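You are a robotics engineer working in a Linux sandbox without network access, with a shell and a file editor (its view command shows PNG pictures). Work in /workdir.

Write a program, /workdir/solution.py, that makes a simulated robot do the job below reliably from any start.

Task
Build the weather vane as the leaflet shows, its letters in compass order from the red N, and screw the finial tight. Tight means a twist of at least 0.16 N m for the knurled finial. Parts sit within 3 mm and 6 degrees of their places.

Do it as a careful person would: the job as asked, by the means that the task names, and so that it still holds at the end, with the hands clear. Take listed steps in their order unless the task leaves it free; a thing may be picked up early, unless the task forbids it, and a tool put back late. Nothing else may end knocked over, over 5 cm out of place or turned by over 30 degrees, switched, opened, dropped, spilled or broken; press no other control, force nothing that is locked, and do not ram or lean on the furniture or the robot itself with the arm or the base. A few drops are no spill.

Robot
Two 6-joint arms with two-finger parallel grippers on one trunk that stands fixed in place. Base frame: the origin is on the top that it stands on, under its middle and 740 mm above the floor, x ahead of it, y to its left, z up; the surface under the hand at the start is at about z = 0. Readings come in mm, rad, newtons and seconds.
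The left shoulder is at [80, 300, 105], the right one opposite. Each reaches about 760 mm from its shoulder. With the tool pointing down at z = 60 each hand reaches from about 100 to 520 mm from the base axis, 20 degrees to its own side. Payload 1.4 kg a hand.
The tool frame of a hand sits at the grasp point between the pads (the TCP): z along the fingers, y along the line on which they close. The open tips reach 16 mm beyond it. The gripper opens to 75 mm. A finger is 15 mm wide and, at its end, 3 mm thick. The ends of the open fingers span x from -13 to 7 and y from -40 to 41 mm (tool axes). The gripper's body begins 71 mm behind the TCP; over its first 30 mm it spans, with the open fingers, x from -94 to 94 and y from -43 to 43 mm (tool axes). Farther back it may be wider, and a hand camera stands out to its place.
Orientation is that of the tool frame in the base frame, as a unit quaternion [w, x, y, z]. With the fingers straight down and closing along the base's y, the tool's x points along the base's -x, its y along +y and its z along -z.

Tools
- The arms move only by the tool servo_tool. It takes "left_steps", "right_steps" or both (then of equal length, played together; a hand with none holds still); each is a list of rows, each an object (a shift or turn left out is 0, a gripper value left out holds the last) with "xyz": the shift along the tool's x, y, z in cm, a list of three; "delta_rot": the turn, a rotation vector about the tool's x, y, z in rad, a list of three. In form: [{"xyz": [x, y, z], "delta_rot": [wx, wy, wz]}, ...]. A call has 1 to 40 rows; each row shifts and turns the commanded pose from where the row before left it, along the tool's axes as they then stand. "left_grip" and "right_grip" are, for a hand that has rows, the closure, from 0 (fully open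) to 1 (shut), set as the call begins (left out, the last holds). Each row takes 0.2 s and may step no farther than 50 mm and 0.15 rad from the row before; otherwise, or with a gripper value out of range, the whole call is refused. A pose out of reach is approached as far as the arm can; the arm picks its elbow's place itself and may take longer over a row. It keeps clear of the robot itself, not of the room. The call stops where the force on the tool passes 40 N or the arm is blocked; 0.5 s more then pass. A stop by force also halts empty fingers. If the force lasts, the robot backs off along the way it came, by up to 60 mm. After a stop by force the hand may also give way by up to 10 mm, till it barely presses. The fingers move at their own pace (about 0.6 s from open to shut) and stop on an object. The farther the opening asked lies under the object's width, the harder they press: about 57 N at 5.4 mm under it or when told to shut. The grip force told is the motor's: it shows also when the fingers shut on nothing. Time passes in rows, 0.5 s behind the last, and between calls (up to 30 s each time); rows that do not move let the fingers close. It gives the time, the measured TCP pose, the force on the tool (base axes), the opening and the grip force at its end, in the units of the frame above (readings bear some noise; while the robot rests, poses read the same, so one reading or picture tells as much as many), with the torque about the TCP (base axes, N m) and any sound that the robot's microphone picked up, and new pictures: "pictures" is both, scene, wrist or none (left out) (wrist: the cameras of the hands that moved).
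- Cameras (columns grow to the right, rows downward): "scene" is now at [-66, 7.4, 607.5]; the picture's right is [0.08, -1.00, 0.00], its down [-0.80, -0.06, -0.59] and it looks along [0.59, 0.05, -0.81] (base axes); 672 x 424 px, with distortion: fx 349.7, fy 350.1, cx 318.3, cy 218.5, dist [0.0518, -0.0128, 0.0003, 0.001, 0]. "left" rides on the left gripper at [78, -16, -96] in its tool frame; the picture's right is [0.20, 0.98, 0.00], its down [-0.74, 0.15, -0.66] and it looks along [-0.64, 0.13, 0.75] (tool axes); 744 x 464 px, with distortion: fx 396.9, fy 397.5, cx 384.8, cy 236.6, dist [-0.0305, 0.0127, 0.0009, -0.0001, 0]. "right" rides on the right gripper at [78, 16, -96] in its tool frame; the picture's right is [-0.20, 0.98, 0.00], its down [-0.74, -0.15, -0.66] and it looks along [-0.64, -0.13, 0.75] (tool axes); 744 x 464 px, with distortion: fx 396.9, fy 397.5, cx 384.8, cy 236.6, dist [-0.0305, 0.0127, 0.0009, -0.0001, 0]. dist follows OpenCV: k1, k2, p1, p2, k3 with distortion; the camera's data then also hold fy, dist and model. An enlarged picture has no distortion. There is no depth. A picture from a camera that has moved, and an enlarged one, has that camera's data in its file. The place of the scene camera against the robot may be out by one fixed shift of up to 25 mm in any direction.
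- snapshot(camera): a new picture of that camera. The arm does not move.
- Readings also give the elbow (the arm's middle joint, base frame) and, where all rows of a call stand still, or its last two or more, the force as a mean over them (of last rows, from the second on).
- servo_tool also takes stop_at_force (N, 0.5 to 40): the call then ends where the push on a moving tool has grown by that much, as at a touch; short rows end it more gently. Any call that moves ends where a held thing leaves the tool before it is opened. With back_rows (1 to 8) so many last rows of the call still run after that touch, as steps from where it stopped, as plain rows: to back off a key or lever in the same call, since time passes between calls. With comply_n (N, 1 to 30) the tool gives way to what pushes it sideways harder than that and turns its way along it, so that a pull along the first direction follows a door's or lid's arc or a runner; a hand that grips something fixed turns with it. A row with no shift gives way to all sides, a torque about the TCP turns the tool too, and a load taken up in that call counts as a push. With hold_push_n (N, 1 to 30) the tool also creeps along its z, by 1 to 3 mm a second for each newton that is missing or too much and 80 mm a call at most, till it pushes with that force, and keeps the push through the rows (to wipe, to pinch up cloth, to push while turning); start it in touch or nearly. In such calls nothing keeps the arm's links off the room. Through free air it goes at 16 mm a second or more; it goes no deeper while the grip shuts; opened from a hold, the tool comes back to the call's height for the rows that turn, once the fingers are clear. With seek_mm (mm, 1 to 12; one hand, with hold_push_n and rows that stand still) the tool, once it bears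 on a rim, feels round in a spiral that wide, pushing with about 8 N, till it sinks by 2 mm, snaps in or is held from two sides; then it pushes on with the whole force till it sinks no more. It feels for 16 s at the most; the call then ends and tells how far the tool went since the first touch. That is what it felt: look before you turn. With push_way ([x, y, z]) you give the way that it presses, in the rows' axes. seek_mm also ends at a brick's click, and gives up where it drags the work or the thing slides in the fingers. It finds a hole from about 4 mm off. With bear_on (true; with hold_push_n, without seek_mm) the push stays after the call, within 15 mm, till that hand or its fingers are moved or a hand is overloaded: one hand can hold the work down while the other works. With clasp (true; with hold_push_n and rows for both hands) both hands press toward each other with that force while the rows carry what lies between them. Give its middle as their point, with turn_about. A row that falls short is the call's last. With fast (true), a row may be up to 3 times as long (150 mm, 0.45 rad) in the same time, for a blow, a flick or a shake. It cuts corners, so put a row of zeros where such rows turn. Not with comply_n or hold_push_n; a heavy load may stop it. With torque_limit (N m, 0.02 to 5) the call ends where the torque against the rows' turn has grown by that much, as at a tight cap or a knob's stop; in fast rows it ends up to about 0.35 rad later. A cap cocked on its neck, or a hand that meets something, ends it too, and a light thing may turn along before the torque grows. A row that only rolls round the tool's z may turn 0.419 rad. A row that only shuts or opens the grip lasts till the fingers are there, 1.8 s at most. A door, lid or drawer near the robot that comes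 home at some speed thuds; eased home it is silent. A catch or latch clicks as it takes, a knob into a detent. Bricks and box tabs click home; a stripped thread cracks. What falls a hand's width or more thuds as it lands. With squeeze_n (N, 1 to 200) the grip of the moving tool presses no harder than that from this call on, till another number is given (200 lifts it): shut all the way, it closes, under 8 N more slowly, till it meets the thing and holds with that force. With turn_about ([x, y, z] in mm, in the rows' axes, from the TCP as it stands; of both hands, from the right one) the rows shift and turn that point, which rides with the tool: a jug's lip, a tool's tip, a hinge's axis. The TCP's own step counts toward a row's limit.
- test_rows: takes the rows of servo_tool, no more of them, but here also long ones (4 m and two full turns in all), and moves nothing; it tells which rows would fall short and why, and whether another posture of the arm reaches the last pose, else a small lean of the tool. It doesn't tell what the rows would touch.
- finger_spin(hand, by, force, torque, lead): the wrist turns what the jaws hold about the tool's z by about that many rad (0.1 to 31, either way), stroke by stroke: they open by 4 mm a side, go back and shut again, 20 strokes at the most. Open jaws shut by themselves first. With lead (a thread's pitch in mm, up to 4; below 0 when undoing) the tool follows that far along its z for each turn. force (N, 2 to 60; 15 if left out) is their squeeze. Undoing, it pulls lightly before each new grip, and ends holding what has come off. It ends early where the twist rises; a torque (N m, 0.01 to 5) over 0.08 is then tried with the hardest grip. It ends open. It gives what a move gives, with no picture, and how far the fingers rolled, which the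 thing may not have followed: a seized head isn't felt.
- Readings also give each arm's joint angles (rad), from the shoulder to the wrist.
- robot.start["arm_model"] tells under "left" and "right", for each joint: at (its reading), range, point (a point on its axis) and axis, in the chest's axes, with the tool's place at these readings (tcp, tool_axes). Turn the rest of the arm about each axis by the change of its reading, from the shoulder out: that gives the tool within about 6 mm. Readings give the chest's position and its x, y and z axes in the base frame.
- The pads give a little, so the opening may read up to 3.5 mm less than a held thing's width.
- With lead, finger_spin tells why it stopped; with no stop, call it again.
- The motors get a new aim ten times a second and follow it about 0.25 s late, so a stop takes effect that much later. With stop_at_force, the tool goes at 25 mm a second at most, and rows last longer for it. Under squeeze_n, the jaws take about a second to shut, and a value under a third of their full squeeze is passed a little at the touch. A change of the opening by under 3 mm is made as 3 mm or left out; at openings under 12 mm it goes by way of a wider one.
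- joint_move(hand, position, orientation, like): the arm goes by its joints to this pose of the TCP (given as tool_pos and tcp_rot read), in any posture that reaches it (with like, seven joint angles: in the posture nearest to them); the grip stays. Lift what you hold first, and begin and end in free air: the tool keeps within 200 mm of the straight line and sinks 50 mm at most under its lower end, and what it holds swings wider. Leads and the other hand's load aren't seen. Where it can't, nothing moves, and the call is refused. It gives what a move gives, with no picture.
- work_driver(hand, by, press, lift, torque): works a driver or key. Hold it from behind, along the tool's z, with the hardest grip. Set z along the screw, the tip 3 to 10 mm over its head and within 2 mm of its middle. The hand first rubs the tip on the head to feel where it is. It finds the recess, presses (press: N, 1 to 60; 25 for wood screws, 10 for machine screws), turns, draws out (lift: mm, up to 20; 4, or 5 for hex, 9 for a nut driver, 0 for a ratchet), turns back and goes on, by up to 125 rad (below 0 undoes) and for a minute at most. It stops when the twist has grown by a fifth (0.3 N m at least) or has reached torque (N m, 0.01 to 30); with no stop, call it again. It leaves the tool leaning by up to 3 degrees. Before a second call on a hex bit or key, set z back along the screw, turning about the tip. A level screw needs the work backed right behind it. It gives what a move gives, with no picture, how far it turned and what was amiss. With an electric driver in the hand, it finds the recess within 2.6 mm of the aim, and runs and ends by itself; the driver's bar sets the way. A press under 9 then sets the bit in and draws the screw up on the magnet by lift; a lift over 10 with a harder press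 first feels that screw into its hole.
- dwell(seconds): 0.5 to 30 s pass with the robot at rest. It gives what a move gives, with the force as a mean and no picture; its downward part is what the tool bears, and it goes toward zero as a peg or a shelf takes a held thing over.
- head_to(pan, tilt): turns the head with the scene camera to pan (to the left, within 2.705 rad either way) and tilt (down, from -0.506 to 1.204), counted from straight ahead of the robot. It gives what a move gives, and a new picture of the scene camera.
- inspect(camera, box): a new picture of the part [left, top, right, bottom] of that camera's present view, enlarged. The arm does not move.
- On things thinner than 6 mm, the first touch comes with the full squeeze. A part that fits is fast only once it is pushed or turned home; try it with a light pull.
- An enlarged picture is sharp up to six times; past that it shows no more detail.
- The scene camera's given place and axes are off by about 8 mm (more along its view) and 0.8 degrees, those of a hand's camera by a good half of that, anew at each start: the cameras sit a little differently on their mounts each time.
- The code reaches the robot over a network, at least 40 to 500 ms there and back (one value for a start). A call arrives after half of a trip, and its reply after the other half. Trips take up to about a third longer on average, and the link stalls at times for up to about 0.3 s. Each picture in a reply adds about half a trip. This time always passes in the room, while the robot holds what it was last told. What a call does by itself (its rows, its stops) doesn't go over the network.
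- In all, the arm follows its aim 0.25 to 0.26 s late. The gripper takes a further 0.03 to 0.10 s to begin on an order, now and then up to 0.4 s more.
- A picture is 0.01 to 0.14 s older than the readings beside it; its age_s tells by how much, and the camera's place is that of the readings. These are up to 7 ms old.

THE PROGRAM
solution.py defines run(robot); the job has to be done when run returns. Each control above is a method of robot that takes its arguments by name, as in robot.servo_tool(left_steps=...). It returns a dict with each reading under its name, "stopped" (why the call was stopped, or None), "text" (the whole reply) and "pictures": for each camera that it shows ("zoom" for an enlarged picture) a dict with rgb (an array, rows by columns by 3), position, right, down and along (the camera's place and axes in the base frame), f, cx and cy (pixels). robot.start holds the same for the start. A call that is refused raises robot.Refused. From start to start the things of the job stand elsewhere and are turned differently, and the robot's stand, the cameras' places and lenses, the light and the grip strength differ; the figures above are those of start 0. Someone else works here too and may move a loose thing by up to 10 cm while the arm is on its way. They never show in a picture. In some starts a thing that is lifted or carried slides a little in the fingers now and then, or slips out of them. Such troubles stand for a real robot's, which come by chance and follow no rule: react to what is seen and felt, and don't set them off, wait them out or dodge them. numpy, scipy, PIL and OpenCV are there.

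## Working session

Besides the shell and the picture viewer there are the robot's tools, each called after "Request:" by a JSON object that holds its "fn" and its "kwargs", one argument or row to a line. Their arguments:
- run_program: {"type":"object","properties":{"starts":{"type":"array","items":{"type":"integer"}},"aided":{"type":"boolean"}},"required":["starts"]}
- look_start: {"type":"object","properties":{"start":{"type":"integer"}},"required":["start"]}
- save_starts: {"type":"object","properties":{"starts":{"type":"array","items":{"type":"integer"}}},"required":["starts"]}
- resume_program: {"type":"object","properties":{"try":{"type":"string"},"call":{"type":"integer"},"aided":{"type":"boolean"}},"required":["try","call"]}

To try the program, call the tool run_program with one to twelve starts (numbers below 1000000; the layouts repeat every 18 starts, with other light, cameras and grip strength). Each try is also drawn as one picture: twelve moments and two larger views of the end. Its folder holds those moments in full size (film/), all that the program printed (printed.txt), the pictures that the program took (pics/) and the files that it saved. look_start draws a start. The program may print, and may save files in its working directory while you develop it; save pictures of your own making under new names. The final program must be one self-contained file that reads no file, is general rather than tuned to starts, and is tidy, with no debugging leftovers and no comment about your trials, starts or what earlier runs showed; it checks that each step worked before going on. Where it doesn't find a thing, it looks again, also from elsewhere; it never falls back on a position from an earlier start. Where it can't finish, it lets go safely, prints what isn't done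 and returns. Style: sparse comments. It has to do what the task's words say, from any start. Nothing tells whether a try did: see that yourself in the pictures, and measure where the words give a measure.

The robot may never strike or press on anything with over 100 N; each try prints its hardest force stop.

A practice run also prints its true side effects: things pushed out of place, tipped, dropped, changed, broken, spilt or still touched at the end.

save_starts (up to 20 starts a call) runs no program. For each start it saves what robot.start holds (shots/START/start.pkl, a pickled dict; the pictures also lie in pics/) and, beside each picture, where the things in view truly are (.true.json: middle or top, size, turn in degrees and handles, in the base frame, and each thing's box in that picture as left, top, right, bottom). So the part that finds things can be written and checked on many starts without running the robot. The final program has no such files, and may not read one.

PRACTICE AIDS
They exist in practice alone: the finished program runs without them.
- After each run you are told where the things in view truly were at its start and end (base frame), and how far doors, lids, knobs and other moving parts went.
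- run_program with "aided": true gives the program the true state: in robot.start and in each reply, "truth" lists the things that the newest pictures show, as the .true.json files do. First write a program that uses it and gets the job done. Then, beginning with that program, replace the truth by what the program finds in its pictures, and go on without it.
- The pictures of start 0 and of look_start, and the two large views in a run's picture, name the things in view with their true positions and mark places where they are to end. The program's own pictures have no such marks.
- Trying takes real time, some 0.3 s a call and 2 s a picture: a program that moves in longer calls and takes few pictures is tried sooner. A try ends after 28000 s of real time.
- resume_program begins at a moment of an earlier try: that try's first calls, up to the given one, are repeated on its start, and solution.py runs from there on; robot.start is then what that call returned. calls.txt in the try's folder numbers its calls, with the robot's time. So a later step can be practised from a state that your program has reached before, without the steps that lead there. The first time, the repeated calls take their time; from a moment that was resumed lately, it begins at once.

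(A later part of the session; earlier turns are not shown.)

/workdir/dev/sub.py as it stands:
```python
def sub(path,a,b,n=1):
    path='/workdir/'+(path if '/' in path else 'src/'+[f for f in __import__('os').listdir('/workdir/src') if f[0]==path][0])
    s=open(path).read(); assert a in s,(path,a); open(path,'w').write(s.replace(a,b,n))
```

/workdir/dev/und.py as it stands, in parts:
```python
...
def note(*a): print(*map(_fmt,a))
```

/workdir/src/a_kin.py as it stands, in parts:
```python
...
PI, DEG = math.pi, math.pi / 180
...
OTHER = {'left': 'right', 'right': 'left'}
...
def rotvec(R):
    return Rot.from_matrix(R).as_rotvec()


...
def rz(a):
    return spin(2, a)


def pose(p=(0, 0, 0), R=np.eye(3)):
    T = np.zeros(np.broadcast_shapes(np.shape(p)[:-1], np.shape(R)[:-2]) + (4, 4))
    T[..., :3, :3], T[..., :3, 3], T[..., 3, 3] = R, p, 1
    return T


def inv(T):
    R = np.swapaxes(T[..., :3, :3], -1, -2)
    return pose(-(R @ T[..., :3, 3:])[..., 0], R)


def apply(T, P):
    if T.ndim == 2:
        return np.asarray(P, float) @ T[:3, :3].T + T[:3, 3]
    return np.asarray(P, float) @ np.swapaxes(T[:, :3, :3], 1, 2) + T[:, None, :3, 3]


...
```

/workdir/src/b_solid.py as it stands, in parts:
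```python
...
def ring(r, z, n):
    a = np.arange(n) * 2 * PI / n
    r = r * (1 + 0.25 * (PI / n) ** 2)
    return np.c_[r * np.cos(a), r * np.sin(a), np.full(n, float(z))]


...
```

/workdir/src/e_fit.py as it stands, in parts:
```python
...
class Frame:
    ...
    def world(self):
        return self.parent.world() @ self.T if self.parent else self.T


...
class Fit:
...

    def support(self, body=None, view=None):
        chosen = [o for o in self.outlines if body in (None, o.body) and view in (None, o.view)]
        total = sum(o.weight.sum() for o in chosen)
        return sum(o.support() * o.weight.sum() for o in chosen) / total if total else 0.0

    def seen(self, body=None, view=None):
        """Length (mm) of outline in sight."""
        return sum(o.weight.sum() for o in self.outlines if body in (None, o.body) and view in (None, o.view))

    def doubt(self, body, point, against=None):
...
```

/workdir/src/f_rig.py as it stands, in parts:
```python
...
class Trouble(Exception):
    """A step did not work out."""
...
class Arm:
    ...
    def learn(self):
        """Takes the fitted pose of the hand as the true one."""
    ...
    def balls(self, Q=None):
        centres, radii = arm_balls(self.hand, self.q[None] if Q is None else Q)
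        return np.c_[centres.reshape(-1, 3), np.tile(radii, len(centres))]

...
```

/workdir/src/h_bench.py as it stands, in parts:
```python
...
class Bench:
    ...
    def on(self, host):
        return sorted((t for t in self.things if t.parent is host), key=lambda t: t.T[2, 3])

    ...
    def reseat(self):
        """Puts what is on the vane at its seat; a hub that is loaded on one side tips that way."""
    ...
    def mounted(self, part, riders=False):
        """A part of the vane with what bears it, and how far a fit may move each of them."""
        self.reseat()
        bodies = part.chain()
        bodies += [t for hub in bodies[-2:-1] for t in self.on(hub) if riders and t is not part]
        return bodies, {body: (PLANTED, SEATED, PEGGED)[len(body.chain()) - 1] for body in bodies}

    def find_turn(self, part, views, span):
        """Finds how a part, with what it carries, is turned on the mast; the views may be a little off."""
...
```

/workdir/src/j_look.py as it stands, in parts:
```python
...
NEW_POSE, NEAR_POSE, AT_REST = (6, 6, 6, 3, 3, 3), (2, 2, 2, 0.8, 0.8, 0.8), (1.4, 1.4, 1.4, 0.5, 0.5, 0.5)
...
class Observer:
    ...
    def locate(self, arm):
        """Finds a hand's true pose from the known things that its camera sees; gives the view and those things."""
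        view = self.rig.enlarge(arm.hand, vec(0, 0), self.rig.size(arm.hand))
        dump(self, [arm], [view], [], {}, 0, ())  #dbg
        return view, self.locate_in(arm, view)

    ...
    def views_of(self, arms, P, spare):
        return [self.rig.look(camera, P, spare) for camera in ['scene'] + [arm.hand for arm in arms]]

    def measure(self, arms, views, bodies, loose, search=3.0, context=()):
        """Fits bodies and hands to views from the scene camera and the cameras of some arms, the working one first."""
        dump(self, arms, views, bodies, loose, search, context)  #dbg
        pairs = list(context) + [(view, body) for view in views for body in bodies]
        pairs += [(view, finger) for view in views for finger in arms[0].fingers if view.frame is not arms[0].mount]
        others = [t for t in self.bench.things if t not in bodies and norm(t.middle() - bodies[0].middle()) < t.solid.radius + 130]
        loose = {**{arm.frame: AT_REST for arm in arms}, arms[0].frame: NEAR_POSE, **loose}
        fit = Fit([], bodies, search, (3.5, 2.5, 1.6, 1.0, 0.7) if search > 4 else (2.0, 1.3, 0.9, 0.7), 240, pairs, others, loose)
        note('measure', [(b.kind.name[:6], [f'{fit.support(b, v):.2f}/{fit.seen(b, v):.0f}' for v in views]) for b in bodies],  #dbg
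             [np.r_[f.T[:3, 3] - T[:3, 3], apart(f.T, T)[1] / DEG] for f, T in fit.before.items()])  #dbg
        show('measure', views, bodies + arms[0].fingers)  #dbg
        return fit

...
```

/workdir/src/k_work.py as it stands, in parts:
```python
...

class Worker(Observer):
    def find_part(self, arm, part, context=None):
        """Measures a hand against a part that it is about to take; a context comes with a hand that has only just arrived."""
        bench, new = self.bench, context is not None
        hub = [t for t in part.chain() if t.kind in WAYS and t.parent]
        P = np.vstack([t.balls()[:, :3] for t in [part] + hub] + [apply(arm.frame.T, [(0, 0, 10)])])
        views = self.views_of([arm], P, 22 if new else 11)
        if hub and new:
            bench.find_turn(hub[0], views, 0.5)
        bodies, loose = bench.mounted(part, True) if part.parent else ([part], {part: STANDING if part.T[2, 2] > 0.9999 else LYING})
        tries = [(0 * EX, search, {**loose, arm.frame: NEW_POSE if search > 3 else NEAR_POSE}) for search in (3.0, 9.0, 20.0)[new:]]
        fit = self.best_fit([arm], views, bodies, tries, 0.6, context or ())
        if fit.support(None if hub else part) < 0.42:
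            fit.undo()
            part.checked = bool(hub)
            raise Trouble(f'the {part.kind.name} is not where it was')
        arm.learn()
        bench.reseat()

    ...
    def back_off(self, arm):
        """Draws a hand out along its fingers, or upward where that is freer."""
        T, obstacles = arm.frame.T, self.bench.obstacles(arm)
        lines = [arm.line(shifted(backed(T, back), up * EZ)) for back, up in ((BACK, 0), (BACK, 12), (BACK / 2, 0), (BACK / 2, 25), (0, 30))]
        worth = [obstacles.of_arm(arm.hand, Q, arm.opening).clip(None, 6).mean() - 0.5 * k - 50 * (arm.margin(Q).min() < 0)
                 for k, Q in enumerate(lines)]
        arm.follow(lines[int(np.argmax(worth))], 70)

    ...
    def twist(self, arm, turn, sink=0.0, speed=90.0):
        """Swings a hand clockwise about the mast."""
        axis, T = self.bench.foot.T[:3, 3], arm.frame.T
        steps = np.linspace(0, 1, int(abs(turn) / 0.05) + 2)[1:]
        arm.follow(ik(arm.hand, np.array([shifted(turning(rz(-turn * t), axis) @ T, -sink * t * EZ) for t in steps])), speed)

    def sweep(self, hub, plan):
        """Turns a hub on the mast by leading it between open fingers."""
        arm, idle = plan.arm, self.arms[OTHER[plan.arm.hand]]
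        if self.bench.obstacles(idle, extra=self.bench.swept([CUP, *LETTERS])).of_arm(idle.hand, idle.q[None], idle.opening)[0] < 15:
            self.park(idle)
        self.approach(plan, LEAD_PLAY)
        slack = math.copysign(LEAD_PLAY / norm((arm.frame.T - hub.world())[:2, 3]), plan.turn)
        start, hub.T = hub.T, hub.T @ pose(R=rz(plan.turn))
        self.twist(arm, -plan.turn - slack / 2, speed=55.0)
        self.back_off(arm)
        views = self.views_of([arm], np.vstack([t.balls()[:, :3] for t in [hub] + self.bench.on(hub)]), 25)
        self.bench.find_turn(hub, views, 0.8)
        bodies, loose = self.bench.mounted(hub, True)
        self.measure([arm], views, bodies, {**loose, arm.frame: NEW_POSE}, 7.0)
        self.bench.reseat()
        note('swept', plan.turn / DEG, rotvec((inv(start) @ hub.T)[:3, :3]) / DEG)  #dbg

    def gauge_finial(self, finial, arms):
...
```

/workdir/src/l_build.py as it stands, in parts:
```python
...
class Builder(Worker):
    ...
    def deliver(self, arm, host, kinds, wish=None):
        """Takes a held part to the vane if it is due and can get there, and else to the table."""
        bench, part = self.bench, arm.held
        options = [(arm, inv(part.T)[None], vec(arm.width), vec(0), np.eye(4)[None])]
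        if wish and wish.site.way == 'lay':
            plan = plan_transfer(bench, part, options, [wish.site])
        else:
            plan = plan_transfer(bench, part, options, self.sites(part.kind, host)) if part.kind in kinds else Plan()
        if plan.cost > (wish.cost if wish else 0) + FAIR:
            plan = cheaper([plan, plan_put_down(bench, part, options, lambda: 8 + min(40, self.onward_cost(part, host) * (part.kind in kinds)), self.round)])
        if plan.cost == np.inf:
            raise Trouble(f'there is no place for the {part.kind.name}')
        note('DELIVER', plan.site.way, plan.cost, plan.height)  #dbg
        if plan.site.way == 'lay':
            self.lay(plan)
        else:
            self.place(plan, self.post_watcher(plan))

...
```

```bash
cd /workdir && cat src/c_parts.py | sed -n 1,170p; cat dev/hooks.py; cat dev/t_part.py dev/p2.py dev/par.sh dev/lg.sh
```

```text
# ---------------------------------------------------------------- the parts (mm; origin on the bore or peg, at the seat)

MAST_TOP, COLLAR, BORE = 252.0, 30.0, 4.4
HUB_HEIGHT, SOCKET_R, PEG = 22.0, 21.3, 18.0
RACK_SEATS = [vec(-20, y, 32) for y in (-96, -32, 32, 96)]


def drum(r, z0, z1, bevel=0.6, n=40):
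    return lathe([(r - bevel, z0), (r, z0 + bevel), (r, z1 - bevel), (r - bevel, z1)], n)


def square(centre, width):
    return np.array([(-1, -1, 0), (1, -1, 0), (1, 1, 0), (-1, 1, 0)]) * width / 2 + centre


def beads(a, b, r):
    """Balls (x, y, z, radius) along a line: the shape that is kept clear of."""
    n = int(norm(vec(*b) - a) / max(r, 4.0)) + 2
    return np.c_[np.linspace(a, b, n), np.full(n, float(r))]


def bore_marks(height):
    return [(ring(BORE, height, 24), EZ), (ring(BORE, 0, 24), -EZ)]


def pegged(width):
    peg = Piece([(x * w, y * w, z) for x in (-1, 1) for y in (-1, 1) for w, z in ((4, 0), (4, 2 - PEG), (2.5, -PEG))])
    return [box((0, 0, 7), vec(width, width, 14)), peg], [beads((0, 0, 6.5), (0, 0, 7.5), 7.5), beads((0, 0, -4), (0, 0, -14), 4.6)]


class Kind:
    def __init__(self, name, colour, pieces, balls, marks=(), step=1.2):
        self.name, self.colour = name, colour
        self.solid = Solid(pieces, marks, step)
        self.balls = np.vstack(balls).astype(float)


def make_sleeve(name, colour, height):
    return Kind(name, colour, [drum(9, 0, height)], [beads((0, 0, 8), (0, 0, height - 8), 9.5)], bore_marks(height))


def make_hub(name, colour, ways):
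    turns = [rz(k * 2 * PI / ways) for k in range(ways)]
    pieces = [drum(14.5, 0, HUB_HEIGHT)] + [box(R @ vec(SOCKET_R, 0, 11), vec(14.6, 14.6, HUB_HEIGHT), R) for R in turns]
    marks = bore_marks(HUB_HEIGHT) + [(square(vec(SOCKET_R, 0, HUB_HEIGHT), 8.7) @ R.T, EZ) for R in turns]
    balls = [beads(R @ vec(r, 0, 7), R @ vec(r, 0, 15), 8.3) for R in turns for r in (7, SOCKET_R)]
    return Kind(name, colour, pieces, balls, marks)


def make_letter(name, colour, *lines):
    pieces, balls = pegged(12.6)
    pieces.append(rod(6.3, 85, 7, 3))
    balls.append(beads((10, 0, 7), (82, 0, 7), 3))
    for line in lines:
        for a, b in zip(line, line[1:]):
            pieces.append(stroke(a, b, 5, 4))
            balls.append(beads((a[0], 0, a[1]), (b[0], 0, b[1]), 2.8))
    return Kind(name, colour, pieces, balls)


def make_cup():
    pieces, balls = pegged(12.3)
    bowl = pose((56.8, 3, 7), rx(PI / 2))
    pieces += [rod(6.1, 36.3, 7, 3), lathe([(21 * math.cos(a), 21 * math.sin(a)) for a in np.linspace(0, 1.5, 9)], 32, bowl)]
    balls += [beads((9, 0, 7), (36, 0, 7), 3), [(56.8, -6, 7, 12)],
              np.c_[apply(bowl, ring(16.5, 4, 14)), np.full(14, 5)], np.c_[apply(bowl, ring(11, 11, 8)), np.full(8, 5.5)]]
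    return Kind('wind cup', 'steel', pieces, balls, [(apply(bowl, ring(19.9, 0, 40)), EY)])


def make_fish():
    def both(points):
        return [(x, 13 + s * z) for x, z in points for s in (1, -1)]

    pieces = [drum(10, 0, 26), rod(-24, 77, 13, 3), plate(both([(77, 12), (106, 0.1)]), 5),
              plate(both([(-23.5, 3), (-31, 11), (-53, 18), (-79.5, 14), (-104, 2.7)]), 1.8),
              plate(both([(-104, 2.7), (-124, 17)]), 1.8)]
    balls = [beads((0, 0, 8), (0, 0, 18), 10.5), beads((-120, 0, 13), (-13, 0, 13), 3), beads((13, 0, 13), (103, 0, 13), 3)]
    for s in (1, -1):
        for line in ([(-32, 8), (-53, 15), (-79, 11), (-97, 3)], [(-111, 4), (-122, 14)], [(79, 9), (95, 2)]):
            balls += [beads((a[0], 0, 13 + s * a[1]), (b[0], 0, 13 + s * b[1]), 3) for a, b in zip(line, line[1:])]
    return Kind('fish pointer', 'copper', pieces, balls, bore_marks(26), 1.6)


def make_finial():
    pieces = [drum(8, 0, 5, 0.5, 32), lathe([(13.4, 5.4), (14, 6), (14, 15.8), (13.4, 16.4), (5, 19)], 40),
              lathe([(5, 19), (3.2, 22.3)], 20), lathe([(3.2, 22.3), (6.1, 25), (6.7, 27), (6, 29), (2.8, 34.2)], 20),
              lathe([(2.8, 34.2), (0.9, 42)], 12)]
    balls = [np.c_[ring(8.5, 11, 10), np.full(10, 6)], [(0, 0, 7, 8), (0, 0, 27, 7), (0, 0, 34, 3), (0, 0, 39, 3)]]
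    return Kind('finial', 'brass', pieces, balls, [(ring(4.3, 0, 24), -EZ)], 1.0)


def make_foot():
    pieces = [lathe([(68, 3), (68, 10.8), (66.8, 12), (17, 21.6)], 96), lathe([(17, 21.6), (17, COLLAR)], 40),
              lathe([(4, COLLAR), (4, 241), (3.8, 250.2), (2.6, MAST_TOP)], 24)]
    thread = [(ring(r, z, 24), unit(ring(1, 0, 24))) for r, z in ((4, 241.1), (3.8, 250.1))]
    balls = [np.c_[ring(r, z, n), np.full(n, 9)] for r, z, n in ((61, 6, 36), (45, 8, 24), (30, 11, 16), (10, 22, 6))]
    return Kind('foot', 'green', pieces, balls + [beads((0, 0, COLLAR), (0, 0, MAST_TOP - 3), 4.2)], thread * 2, 2.0)


def make_rack(name, seats, posts):
    pieces = [box((0, 0, 6), vec(100, 250, 12))] + [box((x, y, 22), vec(14.6, 14.6, 20)) for x, y, _ in seats]
    balls = [beads((x, -119, 5.5), (x, 119, 5.5), 7.5) for x in np.linspace(-44, 44, 11)]
    balls += [beads((x, y, 17), (x, y, 25), 8.3) for x, y, _ in seats]
    for x, y in posts:
        pieces += [lathe(profile, 20, pose((x, y, 0))) for profile in ([(10, 12), (10, 22)], [(3.7, 22), (3.7, 44)])]
        balls += [[(x, y, 15, 11)], beads((x, y, 26), (x, y, 41), 4)]
    return Kind(name, 'wood', pieces, balls, [(square(seat, 8.7), EZ) for seat in seats] * 2, 2.5)


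def make_leaflet():
    lean = pose(R=ry(30 * DEG))
    balls = [beads(apply(lean, (6, -205, z)), apply(lean, (6, 205, z)), 10) for z in np.arange(6, 297, 14)]
    border = apply(lean, [(0, -202, 10), (0, 202, 10), (0, 202, 262), (0, -202, 262)])
    return Kind('leaflet', 'paper', [box(apply(lean, (1, 0, 149.5)), vec(2, 419, 297), lean[:3, :3])], balls, [(border, -lean[:3, 0])], 4)


def make_base_plate():
    rim = [ring(9.3, z, 16) + (25.2 * s, 90 * t, 0) for s in (1, -1) for t in (1, -1) for z in (0.8, 1)]
    return Solid([Piece(np.vstack(rim))], [(ring(2.7, 1, 12) + (19.5, y, 0), EZ) for y in (-89.7, -49.7, 49.7, 89.7)])


S_HALF = [(10.5, 11), (4.4, 15.5), (-3.7, 15.5), (-10, 12), (-11, 6.5), (-7.5, 2)]
LONG_SLEEVE, BRASS_SLEEVE = make_sleeve('long sleeve', 'dark', 50), make_sleeve('brass sleeve', 'brass', 40)
HUB4, HUB3 = make_hub('four-way hub', 'dark', 4), make_hub('three-way hub', 'steel', 3)
CUP, FISH, FINIAL, FOOT = make_cup(), make_fish(), make_finial(), make_foot()
BOSS = Kind('boss', 'copper', [drum(10, 0, 26)], [beads((0, 0, 8), (0, 0, 18), 10.5)])
LETTER_RACK, CUP_RACK = make_rack('letter rack', RACK_SEATS, []), make_rack('cup rack', [vec(-20, y, 32) for y in (-100, -34, 32)], [(20, 103)])
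STACK = LONG_SLEEVE, HUB4, LONG_SLEEVE, HUB3, BRASS_SLEEVE, FISH, FINIAL
SEATS, WAYS = COLLAR + np.cumsum([0, 50, HUB_HEIGHT, 50, HUB_HEIGHT, 40, 27.5]), {HUB4: 4, HUB3: 3}
ROUND = LONG_SLEEVE, BRASS_SLEEVE, FINIAL
LEAFLET, BASE_PLATE = make_leaflet(), make_base_plate()
# clockwise as seen from above
LETTERS = [make_letter('north letter', 'red', [(57.7, 44.6), (57.7, 11.8), (82.3, 44.6), (82.3, 11.8)]),
           make_letter('east letter', 'brass', [(67.7 + 11.8 * math.cos(a), 28 + 16 * math.sin(a)) for a in np.arange(13) * PI / 6],
                       [(53.4, 10.8), (82, 45.2)]),
           make_letter('south letter', 'brass', [(69 + x, 28.3 + z) for x, z in S_HALF + [(-x, -z) for x, z in S_HALF[::-1]]]),
           make_letter('west letter', 'brass', [(55.2, 44.6), (68.7, 12.2), (82.2, 44.6)])]


def tipped(*ups):
    """Attitudes that bring these directions of a part to the top."""
    return [Rot.align_vectors([EZ], [unit(up)])[0].as_matrix() for up in ups]


def any_way_up(n):
    z, a = (np.arange(n) + 0.5) * 2 / n - 1, np.arange(n) * 2.39996
    return tipped(*np.c_[np.sqrt(1 - z * z) * np.cos(a), np.sqrt(1 - z * z) * np.sin(a), z])


# how each kind comes to rest on the table, how it may lean on other things, and the turn after which it looks the same
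for kinds, rests, leans, period in (
        ([LONG_SLEEVE, BRASS_SLEEVE], tipped(EZ, EX), tipped((1, 0, 0.4)), PI),
        ([HUB4], tipped(EZ), any_way_up(60)[26:], PI / 2),
        ([HUB3], tipped(EZ), any_way_up(60)[26:], 2 * PI / 3),
        ([CUP], tipped((0.2, 1, 0)), any_way_up(90), 2 * PI),
        ([FISH], tipped((0.04, 0, 1), (0.07, 1, 0), (0.07, -1, 0)), tipped(*[(x, math.cos(a), math.sin(a)) for x in (-0.17, 0, 0.17) for a in np.arange(12) * PI / 6]), 2 * PI),
        ([FINIAL], tipped(EX, EZ), tipped((1, 0, -0.5), (1, 0, 0.5), (1, 0, 1)), 2 * PI),
        (LETTERS, tipped(EY, -EY), any_way_up(60), 2 * PI),
        ([LETTER_RACK, CUP_RACK, FOOT, LEAFLET], tipped(EZ), [], 2 * PI)):
    for kind in kinds:
        kind.rests, kind.leans, kind.period = rests, leans, period

import pickle, time, os, traceback
_T0=time.time(); _N=[0]; _LOG=[None]; _RIG=[None]; _CALLS=[0]
def _fmt(x):
    if isinstance(x,np.ndarray): return '['+' '.join(_fmt(v) for v in x)+']'
    if isinstance(x,(float,np.floating)): return f'{x:.2f}'.rstrip('0').rstrip('.') if abs(x)<10 else f'{x:.1f}'.rstrip('0').rstrip('.')
    if isinstance(x,(list,tuple)): return '('+' '.join(_fmt(v) for v in x)+')'
    return str(x)
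def note(*a):
    if a[0]=='move' and not MOVES: return
    if _LOG[0] is None: _LOG[0]=open('log.txt','w')
    print(f'{time.time()-_T0:.0f}s c{_CALLS[0]} i{_N[0]}',*map(_fmt,a),file=_LOG[0],flush=True)
SHOW=True; MOVES=False
def show(tag,views,bodies):
    if SHOW:
        ims=[]
        for view in views:
            im=(255*(view.rgb[:,:,::-1]/255.)**0.75).astype(np.uint8)
            for b in bodies:
                o=Outline(view,b,bodies,220); o.match(0.6)
                if not len(o.P): continue
                r=o.misses()[0]; good=(o.found>0)&(abs(r)<0.3+0.9*o.mm)
                for u,g in zip(o.u,good): cv2.circle(im,tuple(np.int32(u*8)),9,(0,200,0) if g else (255,0,255),-1,cv2.LINE_AA,3)
            ims.append(im if len(views)==1 else cv2.resize(im,(640,400),interpolation=cv2.INTER_AREA))
        cv2.imwrite(f'i{_N[0]:03d}_{tag}.jpg',np.hstack(ims),[1,80])
    _N[0]+=1
class Counted:
    def __init__(s,robot): s.r=robot; s.start=robot.start; s.Refused=robot.Refused
    def __getattr__(s,n):
        def f(**k):
            _CALLS[0]+=1
            return getattr(s.r,n)(**k)
        return f
ALLKINDS={k.name:k for k in [LONG_SLEEVE,BRASS_SLEEVE,HUB4,HUB3,CUP,FISH,FINIAL,FOOT,LETTER_RACK,CUP_RACK,LEAFLET,BOSS]+LETTERS}
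def checkpoint(w,extra=None):
    rig,b=w.rig,w.bench; frames=b.things+[a.frame for a in rig.arms.values()]
    st=dict(calls=_CALLS[0],wall=b.wall,head=rig.head.T,scene=rig.scene.T,lenses={n:{k:v for k,v in l.items() if k in('rgb','f','cx','cy','dist')} for n,l in rig.lenses.items()},extra=extra,
        things=[(t.kind.name,t.T,frames.index(t.parent) if t.parent else None,{k:getattr(t,k) for k in ('quality','checked','disturbed','proud')}) for t in b.things],round=w.round,tight=w.tight,
        arms={h:dict(mishaps=a.mishaps,fumbles=a.fumbles,fixes=a.fixes,bias=a.bias,lag=a.lag,way=a.way,order=a.order,mount=a.mount.T,held=b.things.index(a.held) if a.held else None,width=a.width) for h,a in rig.arms.items()})
    for l in st['lenses'].values(): l['rgb']=l['rgb'].shape
    pickle.dump(st,open(f'ck{_CALLS[0]}.pkl','wb')); note('CHECKPOINT',_CALLS[0])
def restore(robot,path):
    global _T0; _T0=time.time()
    st=pickle.load(open(path,'rb')); _CALLS[0]=st['calls']
    fake=dict(position=[0,0,0],right=EX,down=EY,along=EZ)
    robot.start=dict(robot.start); robot.start['pictures']={n:dict(fake,**dict(l,rgb=np.zeros(l['rgb'],np.uint8))) for n,l in st['lenses'].items()}
    rig=Rig(robot); b=Bench(rig); w=(Builder if 'Builder' in globals() else Worker)(rig,b); b.wall=st['wall']; rig.head.T=st['head']; rig.scene.T=st['scene']
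    b.things=[Thing(ALLKINDS[n],T) for n,T,_,_ in st['things']]; frames=b.things+[a.frame for a in rig.arms.values()]; b.foot=b.things[0]
    for t,(_,_,p,q) in zip(b.things,st['things']): t.parent=None if p is None else frames[p]; t.__dict__.update(q)
    for h,a in rig.arms.items():
        s=st['arms'][h]; a.bias=s.get('bias',np.zeros(6)); a.fixes,a.lag,a.way,a.order,a.mount.T=s['fixes'] if 'fixes' in s else [(q,fk(h,q+e)) for q,e in s['errors']],s['lag'],s['way'],s['order'],s['mount']
        a.held=None if s['held'] is None else b.things[s['held']]; a.width=s['width']; a.mishaps=s.get('mishaps',[]); a.fumbles=s.get('fumbles',0); a.update()
    w.round=st['round']; w.tight=st.get('tight',False); L=pickle.load(open(os.path.dirname(path)+'/survey.pkl','rb')); pickle.dump(L,open('survey.pkl','wb')); q=L[1]
    b.sight=Sight(View(cv2.imdecode(q[0],1),q[1],q[2],rig.scene),b.wall)
    return w,st['extra']
def keep_survey(whole,view):
    if not os.path.exists('survey.pkl'): pickle.dump([(cv2.imencode('.png',v.rgb)[1],v.f,v.centre,v.frame.parent.T) for v in (whole,view)],open('survey.pkl','wb'))
def _statics():
    L=[]
    for k in ALLKINDS.values(): L+=[k,k.solid]
    return L+[FINGERS[1],FINGERS[-1],BODIES['left'],BODIES['right'],TABLE]+LINKS
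_SAVED={}
class _P(pickle.Pickler):
    def persistent_id(s,o):
        if id(o) in s.ids: return ('s',s.ids[id(o)])
        if isinstance(o,type) and globals().get(o.__name__) is o: return ('c',o.__name__)
        if isinstance(o,(Counted,Sight)): return ('n',)
        if isinstance(o,np.ndarray) and o.ndim==3 and o.size>50000:
            if o.dtype!=np.uint8: return ('n',)
            key=(o.shape,int(o[::7,::7].sum()))
            if key not in _SAVED: _SAVED[key]=len(_SAVED); cv2.imwrite(f'm/p{_SAVED[key]}.png',o,[16,1])
            return ('i',_SAVED[key])
def dump(*a):
    if not SHOW: return
    os.makedirs('m',exist_ok=True)
    with open(f'm/{_N[0]}.pkl','wb') as f:
        p=_P(f); p.ids={id(o):k for k,o in enumerate(_statics())}; p.dump(a)
def undump(d,n):
    import glob
    d=glob.glob(f'/workdir/runs/{d}*')[0]; S=_statics()
    class U(pickle.Unpickler):
        def persistent_load(s,p):
            if p[0]=='s': return S[p[1]]
            if p[0]=='c': return globals()[p[1]]
            if p[0]=='i': return cv2.imread(f'{d}/m/p{p[1]}.png')
    a=U(open(f'{d}/m/{n}.pkl','rb')).load()
    for v in list(a[2])+[c[0] for c in a[6]]: v.__init__(v.rgb,v.f,v.centre,v.frame,v.blockers,v.inner)
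    for r in a[0].arms.values():
        if not hasattr(r,'fixes'): r.fixes=[(q,fk(r.hand,q+e)) for q,e in r.errors]; r.bias=np.zeros(6)
    return a
exec(open('/workdir/dev/und.py').read())
run=sys.argv[1]; ims=[]
for n in sys.argv[2:]:
    w,arms,views,bodies,loose,search,context=undump(run,int(n)); part=bodies[0]
    w.views_of=lambda *a:views
    for a in arms: a.learn=lambda:None
    w.bench.reseat=(lambda f=w.bench.reseat,c=[0]:lambda:None if c[0] else f())()
    print('--',n)
    try: w.find_part(arms[0],part,context if search>4 else None)
    except Trouble as e: print(e)
    ims+=[draw(v,[t for t in w.bench.things if t is part or t.parent or t is w.bench.foot]+arms[0].fingers) for v in views]
mont(ims,2)
exec(open('/workdir/dev/p1.py').read().split("if __name__")[0])
POST=[0]
def note(*a):
    if a[0]=='post': POST[0]=f'w{a[3]:.0f}' if a[2] else 'wNONE'
def lean(T): return round(math.degrees(math.acos(-T[2,2])))
if __name__=='__main__':
  for k in map(int,sys.argv[1:]):
    b=load(k); w=Builder(FR,b); out=[]; T0=time.time()
    for step in range(40):
        host,kinds=w.due()
        if not kinds: break
        parts=[t for t in b.on(None) if t.kind in kinds]
        if not parts:
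            t=Thing(kinds[0],w.sites(kinds[0],host)[0].seat); t.parent=host; b.things.append(t); out.append('-'); continue
        t0=time.time(); w.round+=1; p=w.choose(parts,host); dt=time.time()-t0
        if not np.isfinite(p.cost):
            out.append(f'NONE:{kinds[0].name[:5]}'); t=parts[0]; t.T=w.sites(t.kind,host)[0].seat; t.parent=host; continue
        if p.turn:
            s=w.choose_sweep(host,p.turn); out.append(f'T{s.turn/DEG:.0f}/{p.turn/DEG:.0f}({s.cost:.0f})'); host.T=host.T@pose(R=rz(s.turn or p.turn)); continue
        POST[0]=''
        if p.site.way!='lay': w.watch_post(p,w.arms[OTHER[p.arm.hand]])
        out.append(f"{'>' if p.site.way=='lay' else ''}{p.part.kind.name[:3]}{p.arm.hand[0].upper()}{p.cost:.0f}{POST[0]}"+(f'h{p.height:.0f}' if p.height>5 else '')+(f'[{dt:.0f}s]' if dt>8 else ''))
        p.part.T,p.part.parent=p.site.seat,(None if p.site.way=='lay' else host)
    s=plan_strokes(b,b.on(b.foot)[-1])
    print(k,b.foot.T[:2,3].round(),f'{time.time()-T0:.0f}s',' '.join(out),'|',f'{s.arm.hand[0]} {s.cost:.1f} {s.turn/DEG:.0f}deg lean{lean(s.grasp)}' if np.isfinite(s.cost) else 'NOSTROKE',flush=True)
#!/bin/bash
# par.sh script args...: splits args over two processes
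s=$1; shift; a=(); b=(); i=0
for x in "$@"; do if ((i++%2)); then b+=($x); else a+=($x); fi; done
cd /workdir; python3 $s "${a[@]}" > /tmp/pa.txt 2>&1 & python3 $s "${b[@]}" > /tmp/pb.txt 2>&1; wait; cat /tmp/pa.txt /tmp/pb.txt
#!/bin/bash
# lg.sh RUN [pattern to leave out]
grep -v -E " (${2:-measure|off|locate|review|CHECKPOINT|post|pick|gripped}) " /workdir/runs/$1*/log.txt | cut -c1-${W:-200}
```

```bash
cd /workdir && grep -h " turn " runs/026_start*/log.txt runs/025*/log.txt | cut -c1-100 | head -60; grep -n -E "swept|PLAN|TROUBLE" runs/026_start2/log.txt | cut -c1-160 | head -30
```

```text
285s c272 i70 turn four-way hub -1.46 277.7 72.5
308s c295 i78 turn four-way hub 5.73 280 88.9
324s c312 i87 turn four-way hub 1.15 473.4 60
345s c328 i92 turn four-way hub -2.29 331.1 21
364s c344 i97 turn four-way hub -6.88 202.7 -29.9
388s c367 i105 turn four-way hub 1.15 483.8 7.36
409s c388 i110 turn four-way hub -1.15 412.5 -22.8
431s c404 i115 turn four-way hub -2.29 520.8 -80.4
450s c424 i122 turn four-way hub 1.15 735 -21.8
479s c453 i129 turn four-way hub 1.15 1204 69.8
509s c477 i136 turn four-way hub 2.29 303.5 -26.5
527s c497 i139 turn four-way hub -3.53 450.5 -137.5
554s c525 i145 turn four-way hub -1.24 355.4 -130.1
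570s c541 i148 turn four-way hub 1.05 381.3 -76
585s c557 i151 turn four-way hub -1.24 438.7 -73
601s c573 i154 turn four-way hub 1.05 380.7 -76.4
240s c252 i68 turn four-way hub 0.84 316.1 86.2
264s c282 i78 turn four-way hub -1.15 261.3 87.6
286s c311 i85 turn four-way hub 1.15 480.3 22.6
305s c335 i93 turn four-way hub -1.15 394 77
323s c355 i104 turn four-way hub 1.15 332.3 63.3
345s c380 i116 turn four-way hub 1.15 1005.5 122.9
370s c396 i121 turn four-way hub 13.8 60.7 20.9
390s c416 i124 turn four-way hub -60.8 445.1 -74.4
403s c429 i125 turn four-way hub 1.05 381.4 -72.5
425s c450 i128 turn four-way hub -1.24 445.4 -74.2
437s c463 i129 turn four-way hub 1.05 389 -72.3
458s c484 i132 turn four-way hub -1.24 452.1 -76
564s c1297 i27 turn four-way hub -8.11 340.5 -171.2
566s c1297 i27 turn three-way hub -8.11 219.2 -56.5
566s c1297 i27 turn fish pointer -5.82 58.7 -29.6
746s c1382 i42 turn four-way hub -60.8 499.6 -128.6
747s c1382 i42 turn three-way hub 58.4 200.3 -50.6
747s c1382 i42 turn fish pointer -60.8 184.9 -24.4
1077s c1570 i73 turn four-way hub -42.5 397.4 -162.1
1078s c1570 i73 turn three-way hub 79 284.6 -56.6
1078s c1570 i73 turn fish pointer -37.9 229.1 -26.5
1130s c1633 i86 turn four-way hub 1.05 477.9 -163.7
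1131s c1633 i86 turn three-way hub -1.24 262.2 -59.6
1132s c1633 i86 turn fish pointer -1.24 210.8 -24.4
4:42s c30 i1 PLAN long sleeve left slide 7.39 18 0 0
7:53s c35 i3 TROUBLE the long sleeve is not where it was
28:70s c52 i6 PLAN long sleeve right slide 6.8 18 0 0
83:133s c135 i34 TROUBLE the long sleeve does not go in
137:198s c204 i53 PLAN four-way hub right slide 9.49 14.6 0 0
168:241s c252 i69 PLAN west letter left peg 3.41 6 0 0
202:286s c311 i86 PLAN north letter left peg 4.24 6 0 0
255:346s c380 i117 PLAN east letter left peg 8.71 6 0 165
263:370s c396 i122 swept 82.5 [1.21 -0.96 96.7]
265:371s c396 i122 PLAN east letter left peg 6.79 6 0 75
268:377s c400 i124 TROUBLE the north letter is not where it was
284:393s c416 i125 PLAN east letter left peg 8.28 6 0 135
285:395s c416 i125 TROUBLE the left arm finds no free way
300:405s c429 i126 PLAN east letter left peg 8.26 6 0 135
303:413s c434 i128 TROUBLE the west letter is not where it was
319:426s c450 i129 PLAN east letter left peg 8.29 6 0 135
320:429s c450 i129 TROUBLE the left arm finds no free way
335:439s c463 i130 PLAN east letter left peg 8.26 6 0 135
338:446s c468 i132 TROUBLE the west letter is not where it was
354:459s c484 i133 PLAN east letter left peg 8.31 6 0 135
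355:462s c484 i133 TROUBLE the left arm finds no free way
```

```bash
cd /workdir && sed -n 255,270p runs/026_start2/log.txt | cut -c1-260; cat dev/sh.py; ls runs/026_start2 | head -30 | tr '\n' ' '; grep -n -E "^ *(38[0-9]|39[0-9]) " runs/026_start2/calls.txt | cut -c1-200
```

```text
346s c380 i117 PLAN east letter left peg 8.71 6 0 165
349s c382 i117 locate left 0.52 10 5 [10.1 3.95]
351s c384 i118 measure ((west l (0.82/262 0.83/199)) (four-w (0.81/418 0.43/124)) (foot (0.96/271 0.91/311))) ([2.86 3.15 0.26 0.88] [0.53 0.15 -0.52 1.16] [-0.24 -0.27 0.45 1.39] [-0.01 0.02 0 0])
353s c387 i119 measure ((west l (0.89/140 0.84/210)) (four-w (0.82/416 0.86/92)) (foot (0.98/274 0.94/242))) ([0.84 1.07 -1.78 0.49] [-0.29 -0.15 0.29 0.44] [0.16 -0.19 0.21 1.37] [-0.23 -0.03 0 0])
355s c390 i120 measure ((west l (0.91/153 0.86/208)) (four-w (0.82/414 0.84/114)) (foot (0.98/277 0.92/239))) ([-0.1 -0.1 -0.09 0.35] [-0.04 -0.04 0.03 0.28] [0.18 -0.24 0.19 1.46] [-0.03 -0.06 0 0])
355s c390 i121 pick miss [0.19 1.37 -1.55]
370s c396 i121 turn four-way hub 13.8 60.7 20.9
370s c396 i121 measure ((four-w (0.00/0 0.21/159)) (foot (0.83/200 0.15/475)) (north  (0.00/0 0.27/412)) (west l (0.00/0 0.26/205))) ([-1.86 -2.75 0.24 2.2] [0.04 0.03 0.13 1.13] [0.17 -0.02 -0 0])
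370s c396 i122 swept 82.5 [1.21 -0.96 96.7]
370s c396 i122 CHECKPOINT 396
371s c396 i122 PLAN east letter left peg 6.79 6 0 75
376s c398 i122 locate left 0.46 11 6 [2.13 0.53]
377s c400 i123 measure ((north  (0.07/203 0.17/241)) (four-w (0.31/374 0.21/131)) (foot (0.83/253 0.93/275))) ([-0.09 -1.37 -0.67 0.09] [0.07 -0.1 -0 1.3] [0.23 0.15 -0.08 0.5] [-0.09 0.14 0 0])
377s c400 i124 TROUBLE the north letter is not where it was
390s c416 i124 turn four-way hub -60.8 445.1 -74.4
391s c416 i124 review letter rack 0.92 True 1
import sys,cv2,glob,numpy as np
d=sys.argv[1]; ims=[]
for n in sys.argv[2:]:
    im=cv2.imread(glob.glob(f'/workdir/runs/{d}*/i{int(n):03d}_*.jpg')[0]); cv2.putText(im,n,(4,16),0,0.6,(0,0,255),2); ims.append(im)
W=max(i.shape[1] for i in ims)
out=np.vstack([np.pad(i,((0,0),(0,W-i.shape[1]),(0,0))) for i in ims])
if W>1600: out=cv2.resize(out,None,fx=1600/W,fy=1600/W,interpolation=cv2.INTER_AREA)
cv2.imwrite('/tmp/m.png',out)
calls.txt ck150.pkl ck204.pkl ck252.pkl ck30.pkl ck311.pkl ck380.pkl ck396.pkl ck416.pkl ck429.pkl ck450.pkl ck463.pkl ck484.pkl ck50.pkl ck52.pkl film film.png i000_survey.jpg i001_locate.jpg i002_measure.jpg i003_review.jpg i004_locate.jpg i005_examine.jpg i006_locate.jpg i007_measure.jpg i008_measure.jpg i009_measure.jpg i010_locate.jpg i011_measure.jpg i012_measure.jpg 380:380 426.6 s inspect
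381:381 432.9 s servo_tool
382:382 433.0 s inspect
383:383 433.7 s inspect
384:384 433.9 s inspect
385:385 436.9 s servo_tool
386:386 437.0 s inspect
387:387 437.2 s inspect
388:388 439.9 s servo_tool
389:389 440.0 s inspect
390:390 440.1 s inspect
391:391 442.1 s servo_tool
392:392 450.8 s servo_tool
393:393 457.6 s servo_tool
394:394 459.6 s servo_tool
395:395 459.7 s inspect
396:396 459.8 s inspect
397:397 467.0 s servo_tool
398:398 467.1 s inspect
399:399 467.8 s inspect
```

```bash
cd /workdir && python3 dev/sh.py 026_start2 118 120 121 123
```

```text
(no output)
```

View /tmp/m.png

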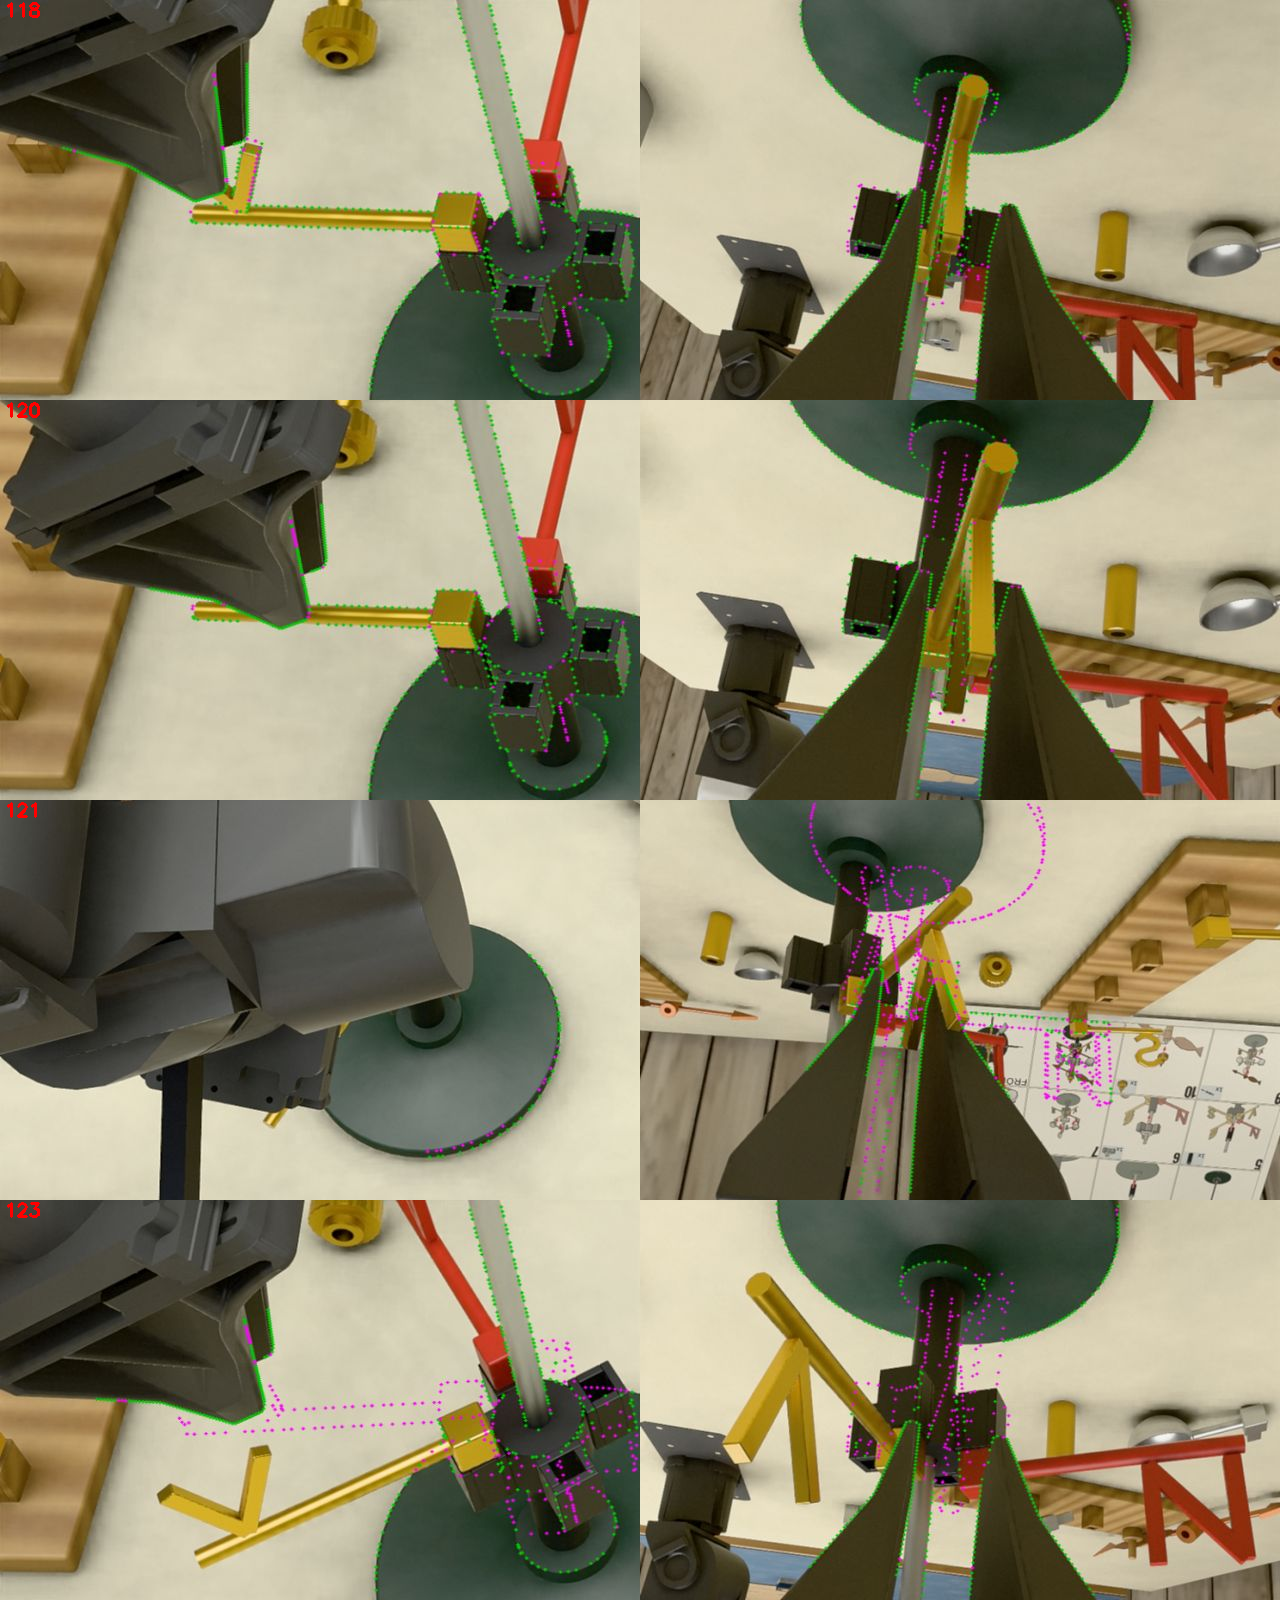

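```bash
cd /workdir && cp -r src bak/src5 && cat > /tmp/e.py <<'EOF'
exec(open('/workdir/dev/sub.py').read())
sub('e','''    def support(self, body=None, view=None):
        chosen = [o for o in self.outlines if body in (None, o.body) and view in (None, o.view)]
        total = sum(o.weight.sum() for o in chosen)
        return sum(o.support() * o.weight.sum() for o in chosen) / total if total else 0.0

    def seen(self, body=None, view=None):
        """Length (mm) of outline in sight."""
        return sum(o.weight.sum() for o in self.outlines if body in (None, o.body) and view in (None, o.view))
''','''    def chosen(self, bodies, view):
        return [o for o in self.outlines if (not bodies or o.body in bodies) and view in (None, o.view)]

    def support(self, *bodies, view=None):
        """The share of the outlines, of some bodies or of all, that lies on edges."""
        return sum(o.support() * o.weight.sum() for o in self.chosen(bodies, view)) / max(self.seen(*bodies, view=view), 1e-9)

    def seen(self, *bodies, view=None):
        """Length (mm) of outline in sight."""
        return sum(o.weight.sum() for o in self.chosen(bodies, view))
''')
sub('j',"{fit.support(b, v):.2f}/{fit.seen(b, v):.0f}","{fit.support(b, view=v):.2f}/{fit.seen(b, view=v):.0f}")
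sub('k','''class Worker(Observer):
''','''class Worker(Observer):
    def find_hub(self, hub, arms):
        """Finds how a hub is turned, which may be any way; gives the views."""
        views = self.views_of(arms, apply(hub.world(), np.vstack([ring(100, z, 8) for z in (0, 65)])), 12)
        self.bench.find_turn(hub, views, PI if self.bench.on(hub) else hub.kind.period / 2)
        return views

''')
sub('k','''        P = np.vstack([t.balls()[:, :3] for t in [part] + hub] + [apply(arm.frame.T, [(0, 0, 10)])])
        views = self.views_of([arm], P, 22 if new else 11)
        if hub and new:
            bench.find_turn(hub[0], views, 0.5)
''','''        if hub and new:
            views = self.find_hub(hub[0], [arm])
        else:
            P = np.vstack([t.balls()[:, :3] for t in [part] + hub] + [apply(arm.frame.T, [(0, 0, 10)])])
            views = self.views_of([arm], P, 22 if new else 11)
''')
sub('k',"if fit.support(None if hub else part) < 0.42:","if fit.support(part, *hub) < 0.42:")
sub('k','''        start, hub.T = hub.T, hub.T @ pose(R=rz(plan.turn))
        self.twist(arm, -plan.turn - slack / 2, speed=55.0)
        self.back_off(arm)
        views = self.views_of([arm], np.vstack([t.balls()[:, :3] for t in [hub] + self.bench.on(hub)]), 25)
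        self.bench.find_turn(hub, views, 0.8)
        bodies, loose = self.bench.mounted(hub, True)
        self.measure([arm], views, bodies, {**loose, arm.frame: NEW_POSE}, 7.0)
        self.bench.reseat()
        note('swept', plan.turn / DEG, rotvec((inv(start) @ hub.T)[:3, :3]) / DEG)  #dbg
''','''        start = hub.T  #dbg
        hub.T = hub.T @ pose(R=rz(plan.turn))
        self.twist(arm, -plan.turn - slack / 2, speed=55.0)
        self.back_off(arm)
        self.locate(arm)
        views = self.find_hub(hub, [arm])
        bodies, loose = self.bench.mounted(hub, True)
        fit = self.measure([arm], views, bodies, {**loose, arm.frame: NEW_POSE}, 9.0)
        self.bench.reseat()
        note('swept', plan.turn / DEG, rotvec((inv(start) @ hub.T)[:3, :3]) / DEG, fit.support(hub, *self.bench.on(hub)))  #dbg
        if fit.support(hub, *self.bench.on(hub)) < 0.42:
            raise Trouble(f'the {hub.kind.name} is not seen after its turn')
        arm.learn()
''')
sub('l','''        bench, part = self.bench, arm.held
        options =''','''        bench, part = self.bench, arm.held
        if bench.on(host) and host is not bench.foot:
            self.find_hub(host, [self.arms[OTHER[arm.hand]]])
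        options =''')
EOF
python3 /tmp/e.py; grep -n "support(\|seen(" src/*.py | grep -v "support()" | grep -E "support\([^)]*, *v|seen\([^)]*, *v|support\(None"; cat dev/und.py | head -20; cat dev/p1.py | head -40
```

```text
src/e_fit.py:235:    def support(self, *bodies, view=None):
src/e_fit.py:239:    def seen(self, *bodies, view=None):
src/j_look.py:128:        note('measure', [(b.kind.name[:6], [f'{fit.support(b, view=v):.2f}/{fit.seen(b, view=v):.0f}' for v in views]) for b in bodies],  #dbg
exec(open('/workdir/dev/vis.py').read()); exec(open('/workdir/dev/hooks.py').read())
SHOW=False
def note(*a): print(*map(_fmt,a))
exec(open('/workdir/dev/vis.py').read())
KINDS={k.name:k for k in [LONG_SLEEVE,BRASS_SLEEVE,HUB4,HUB3,CUP,FISH,FINIAL,FOOT,LETTER_RACK,CUP_RACK,LEAFLET]+LETTERS}
class FA:
    def __init__(s,h): s.hand=h; s.held=None; s.fixes=[0]; s.q=PARK[h]; s.mount=Frame(pose((78,-16*SIDE[h],-96)))
    def margin(s,q): return joint_margin(q)
    def shyness(s,T): return np.zeros(T.shape[:-2])
    balls=Arm.balls
class FR: arms={h:FA(h) for h in SIDE}; scene=Frame(pose((-66,7,607)))
def load(k):
    wall,cam,L=pickle.load(open(f'sv/found{k}.pkl','rb')); b=Bench(FR); b.wall=wall
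    b.things=[Thing(KINDS[n],T) for n,T,q in L]; b.foot=b.things[0]; return b
def desc(p):
    if p.arm is None: return 'NONE'
    T=p.part.world()@p.symmetry@p.grasp; U=p.site.goal(p.height)@p.grasp
    f=lambda T:f"lean {math.degrees(math.acos(-T[2,2])):.0f} q {np.round(ik(p.arm.hand,T),1)}"
    return f"{p.arm.hand[0]} c {p.cost:.1f} w {p.width:.0f} h {p.height:.0f} | {f(T)} | {f(U)}"
if __name__=='__main__':
  for k in map(int,sys.argv[1:]):
    b=load(k); print(k,b.foot.T[:3,3]); z=COLLAR; done=[]
    for kind in (LONG_SLEEVE,HUB4,'L',LONG_SLEEVE,HUB3,'C',BRASS_SLEEVE,FISH,FINIAL):
        if kind in 'LC' if isinstance(kind,str) else False:
            hub=done[-1]; n=4 if kind=='L' else 3
            for j,kk in enumerate(LETTERS if kind=='L' else [CUP]*3):
                c=[t for t in b.things if t.kind is kk and t.parent is None]
                if not c: continue
                t0=time.time(); part=c[0]; res=[]
                for S in turns(12):
                    p=plan_transfer(b,part,[Site(hub,S@pose((SOCKET_R,0,HUB_HEIGHT)),PEG)]); res.append(p)
                print('  ',kk.name,f'{time.time()-t0:.1f}s',' '.join(f'{p.cost:.0f}' for p in res),desc(min(res,key=lambda p:p.cost)))
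                b.things.remove(part)
            continue
        c=[t for t in b.things if t.kind is kind and t.parent is None]
        seat=z; z+=kind.solid.points[:,2].max() if kind is not FISH else 26
        if not c:
            part=Thing(kind,pose((0,0,seat))); part.parent=b.foot; b.things.append(part); done.append(part); continue
        t0=time.time()
        p=min((plan_transfer(b,part,[Site(b.foot,S@pose((0,0,seat)),MAST_TOP-seat,True) for S in turns(24)]) for part in c),key=lambda p:p.cost)
        print('  ',kind.name,f'{time.time()-t0:.1f}s',desc(p))
        part=p.part or c[0]; part.parent=b.foot; part.T=pose((0,0,seat)); done.append(part)
```

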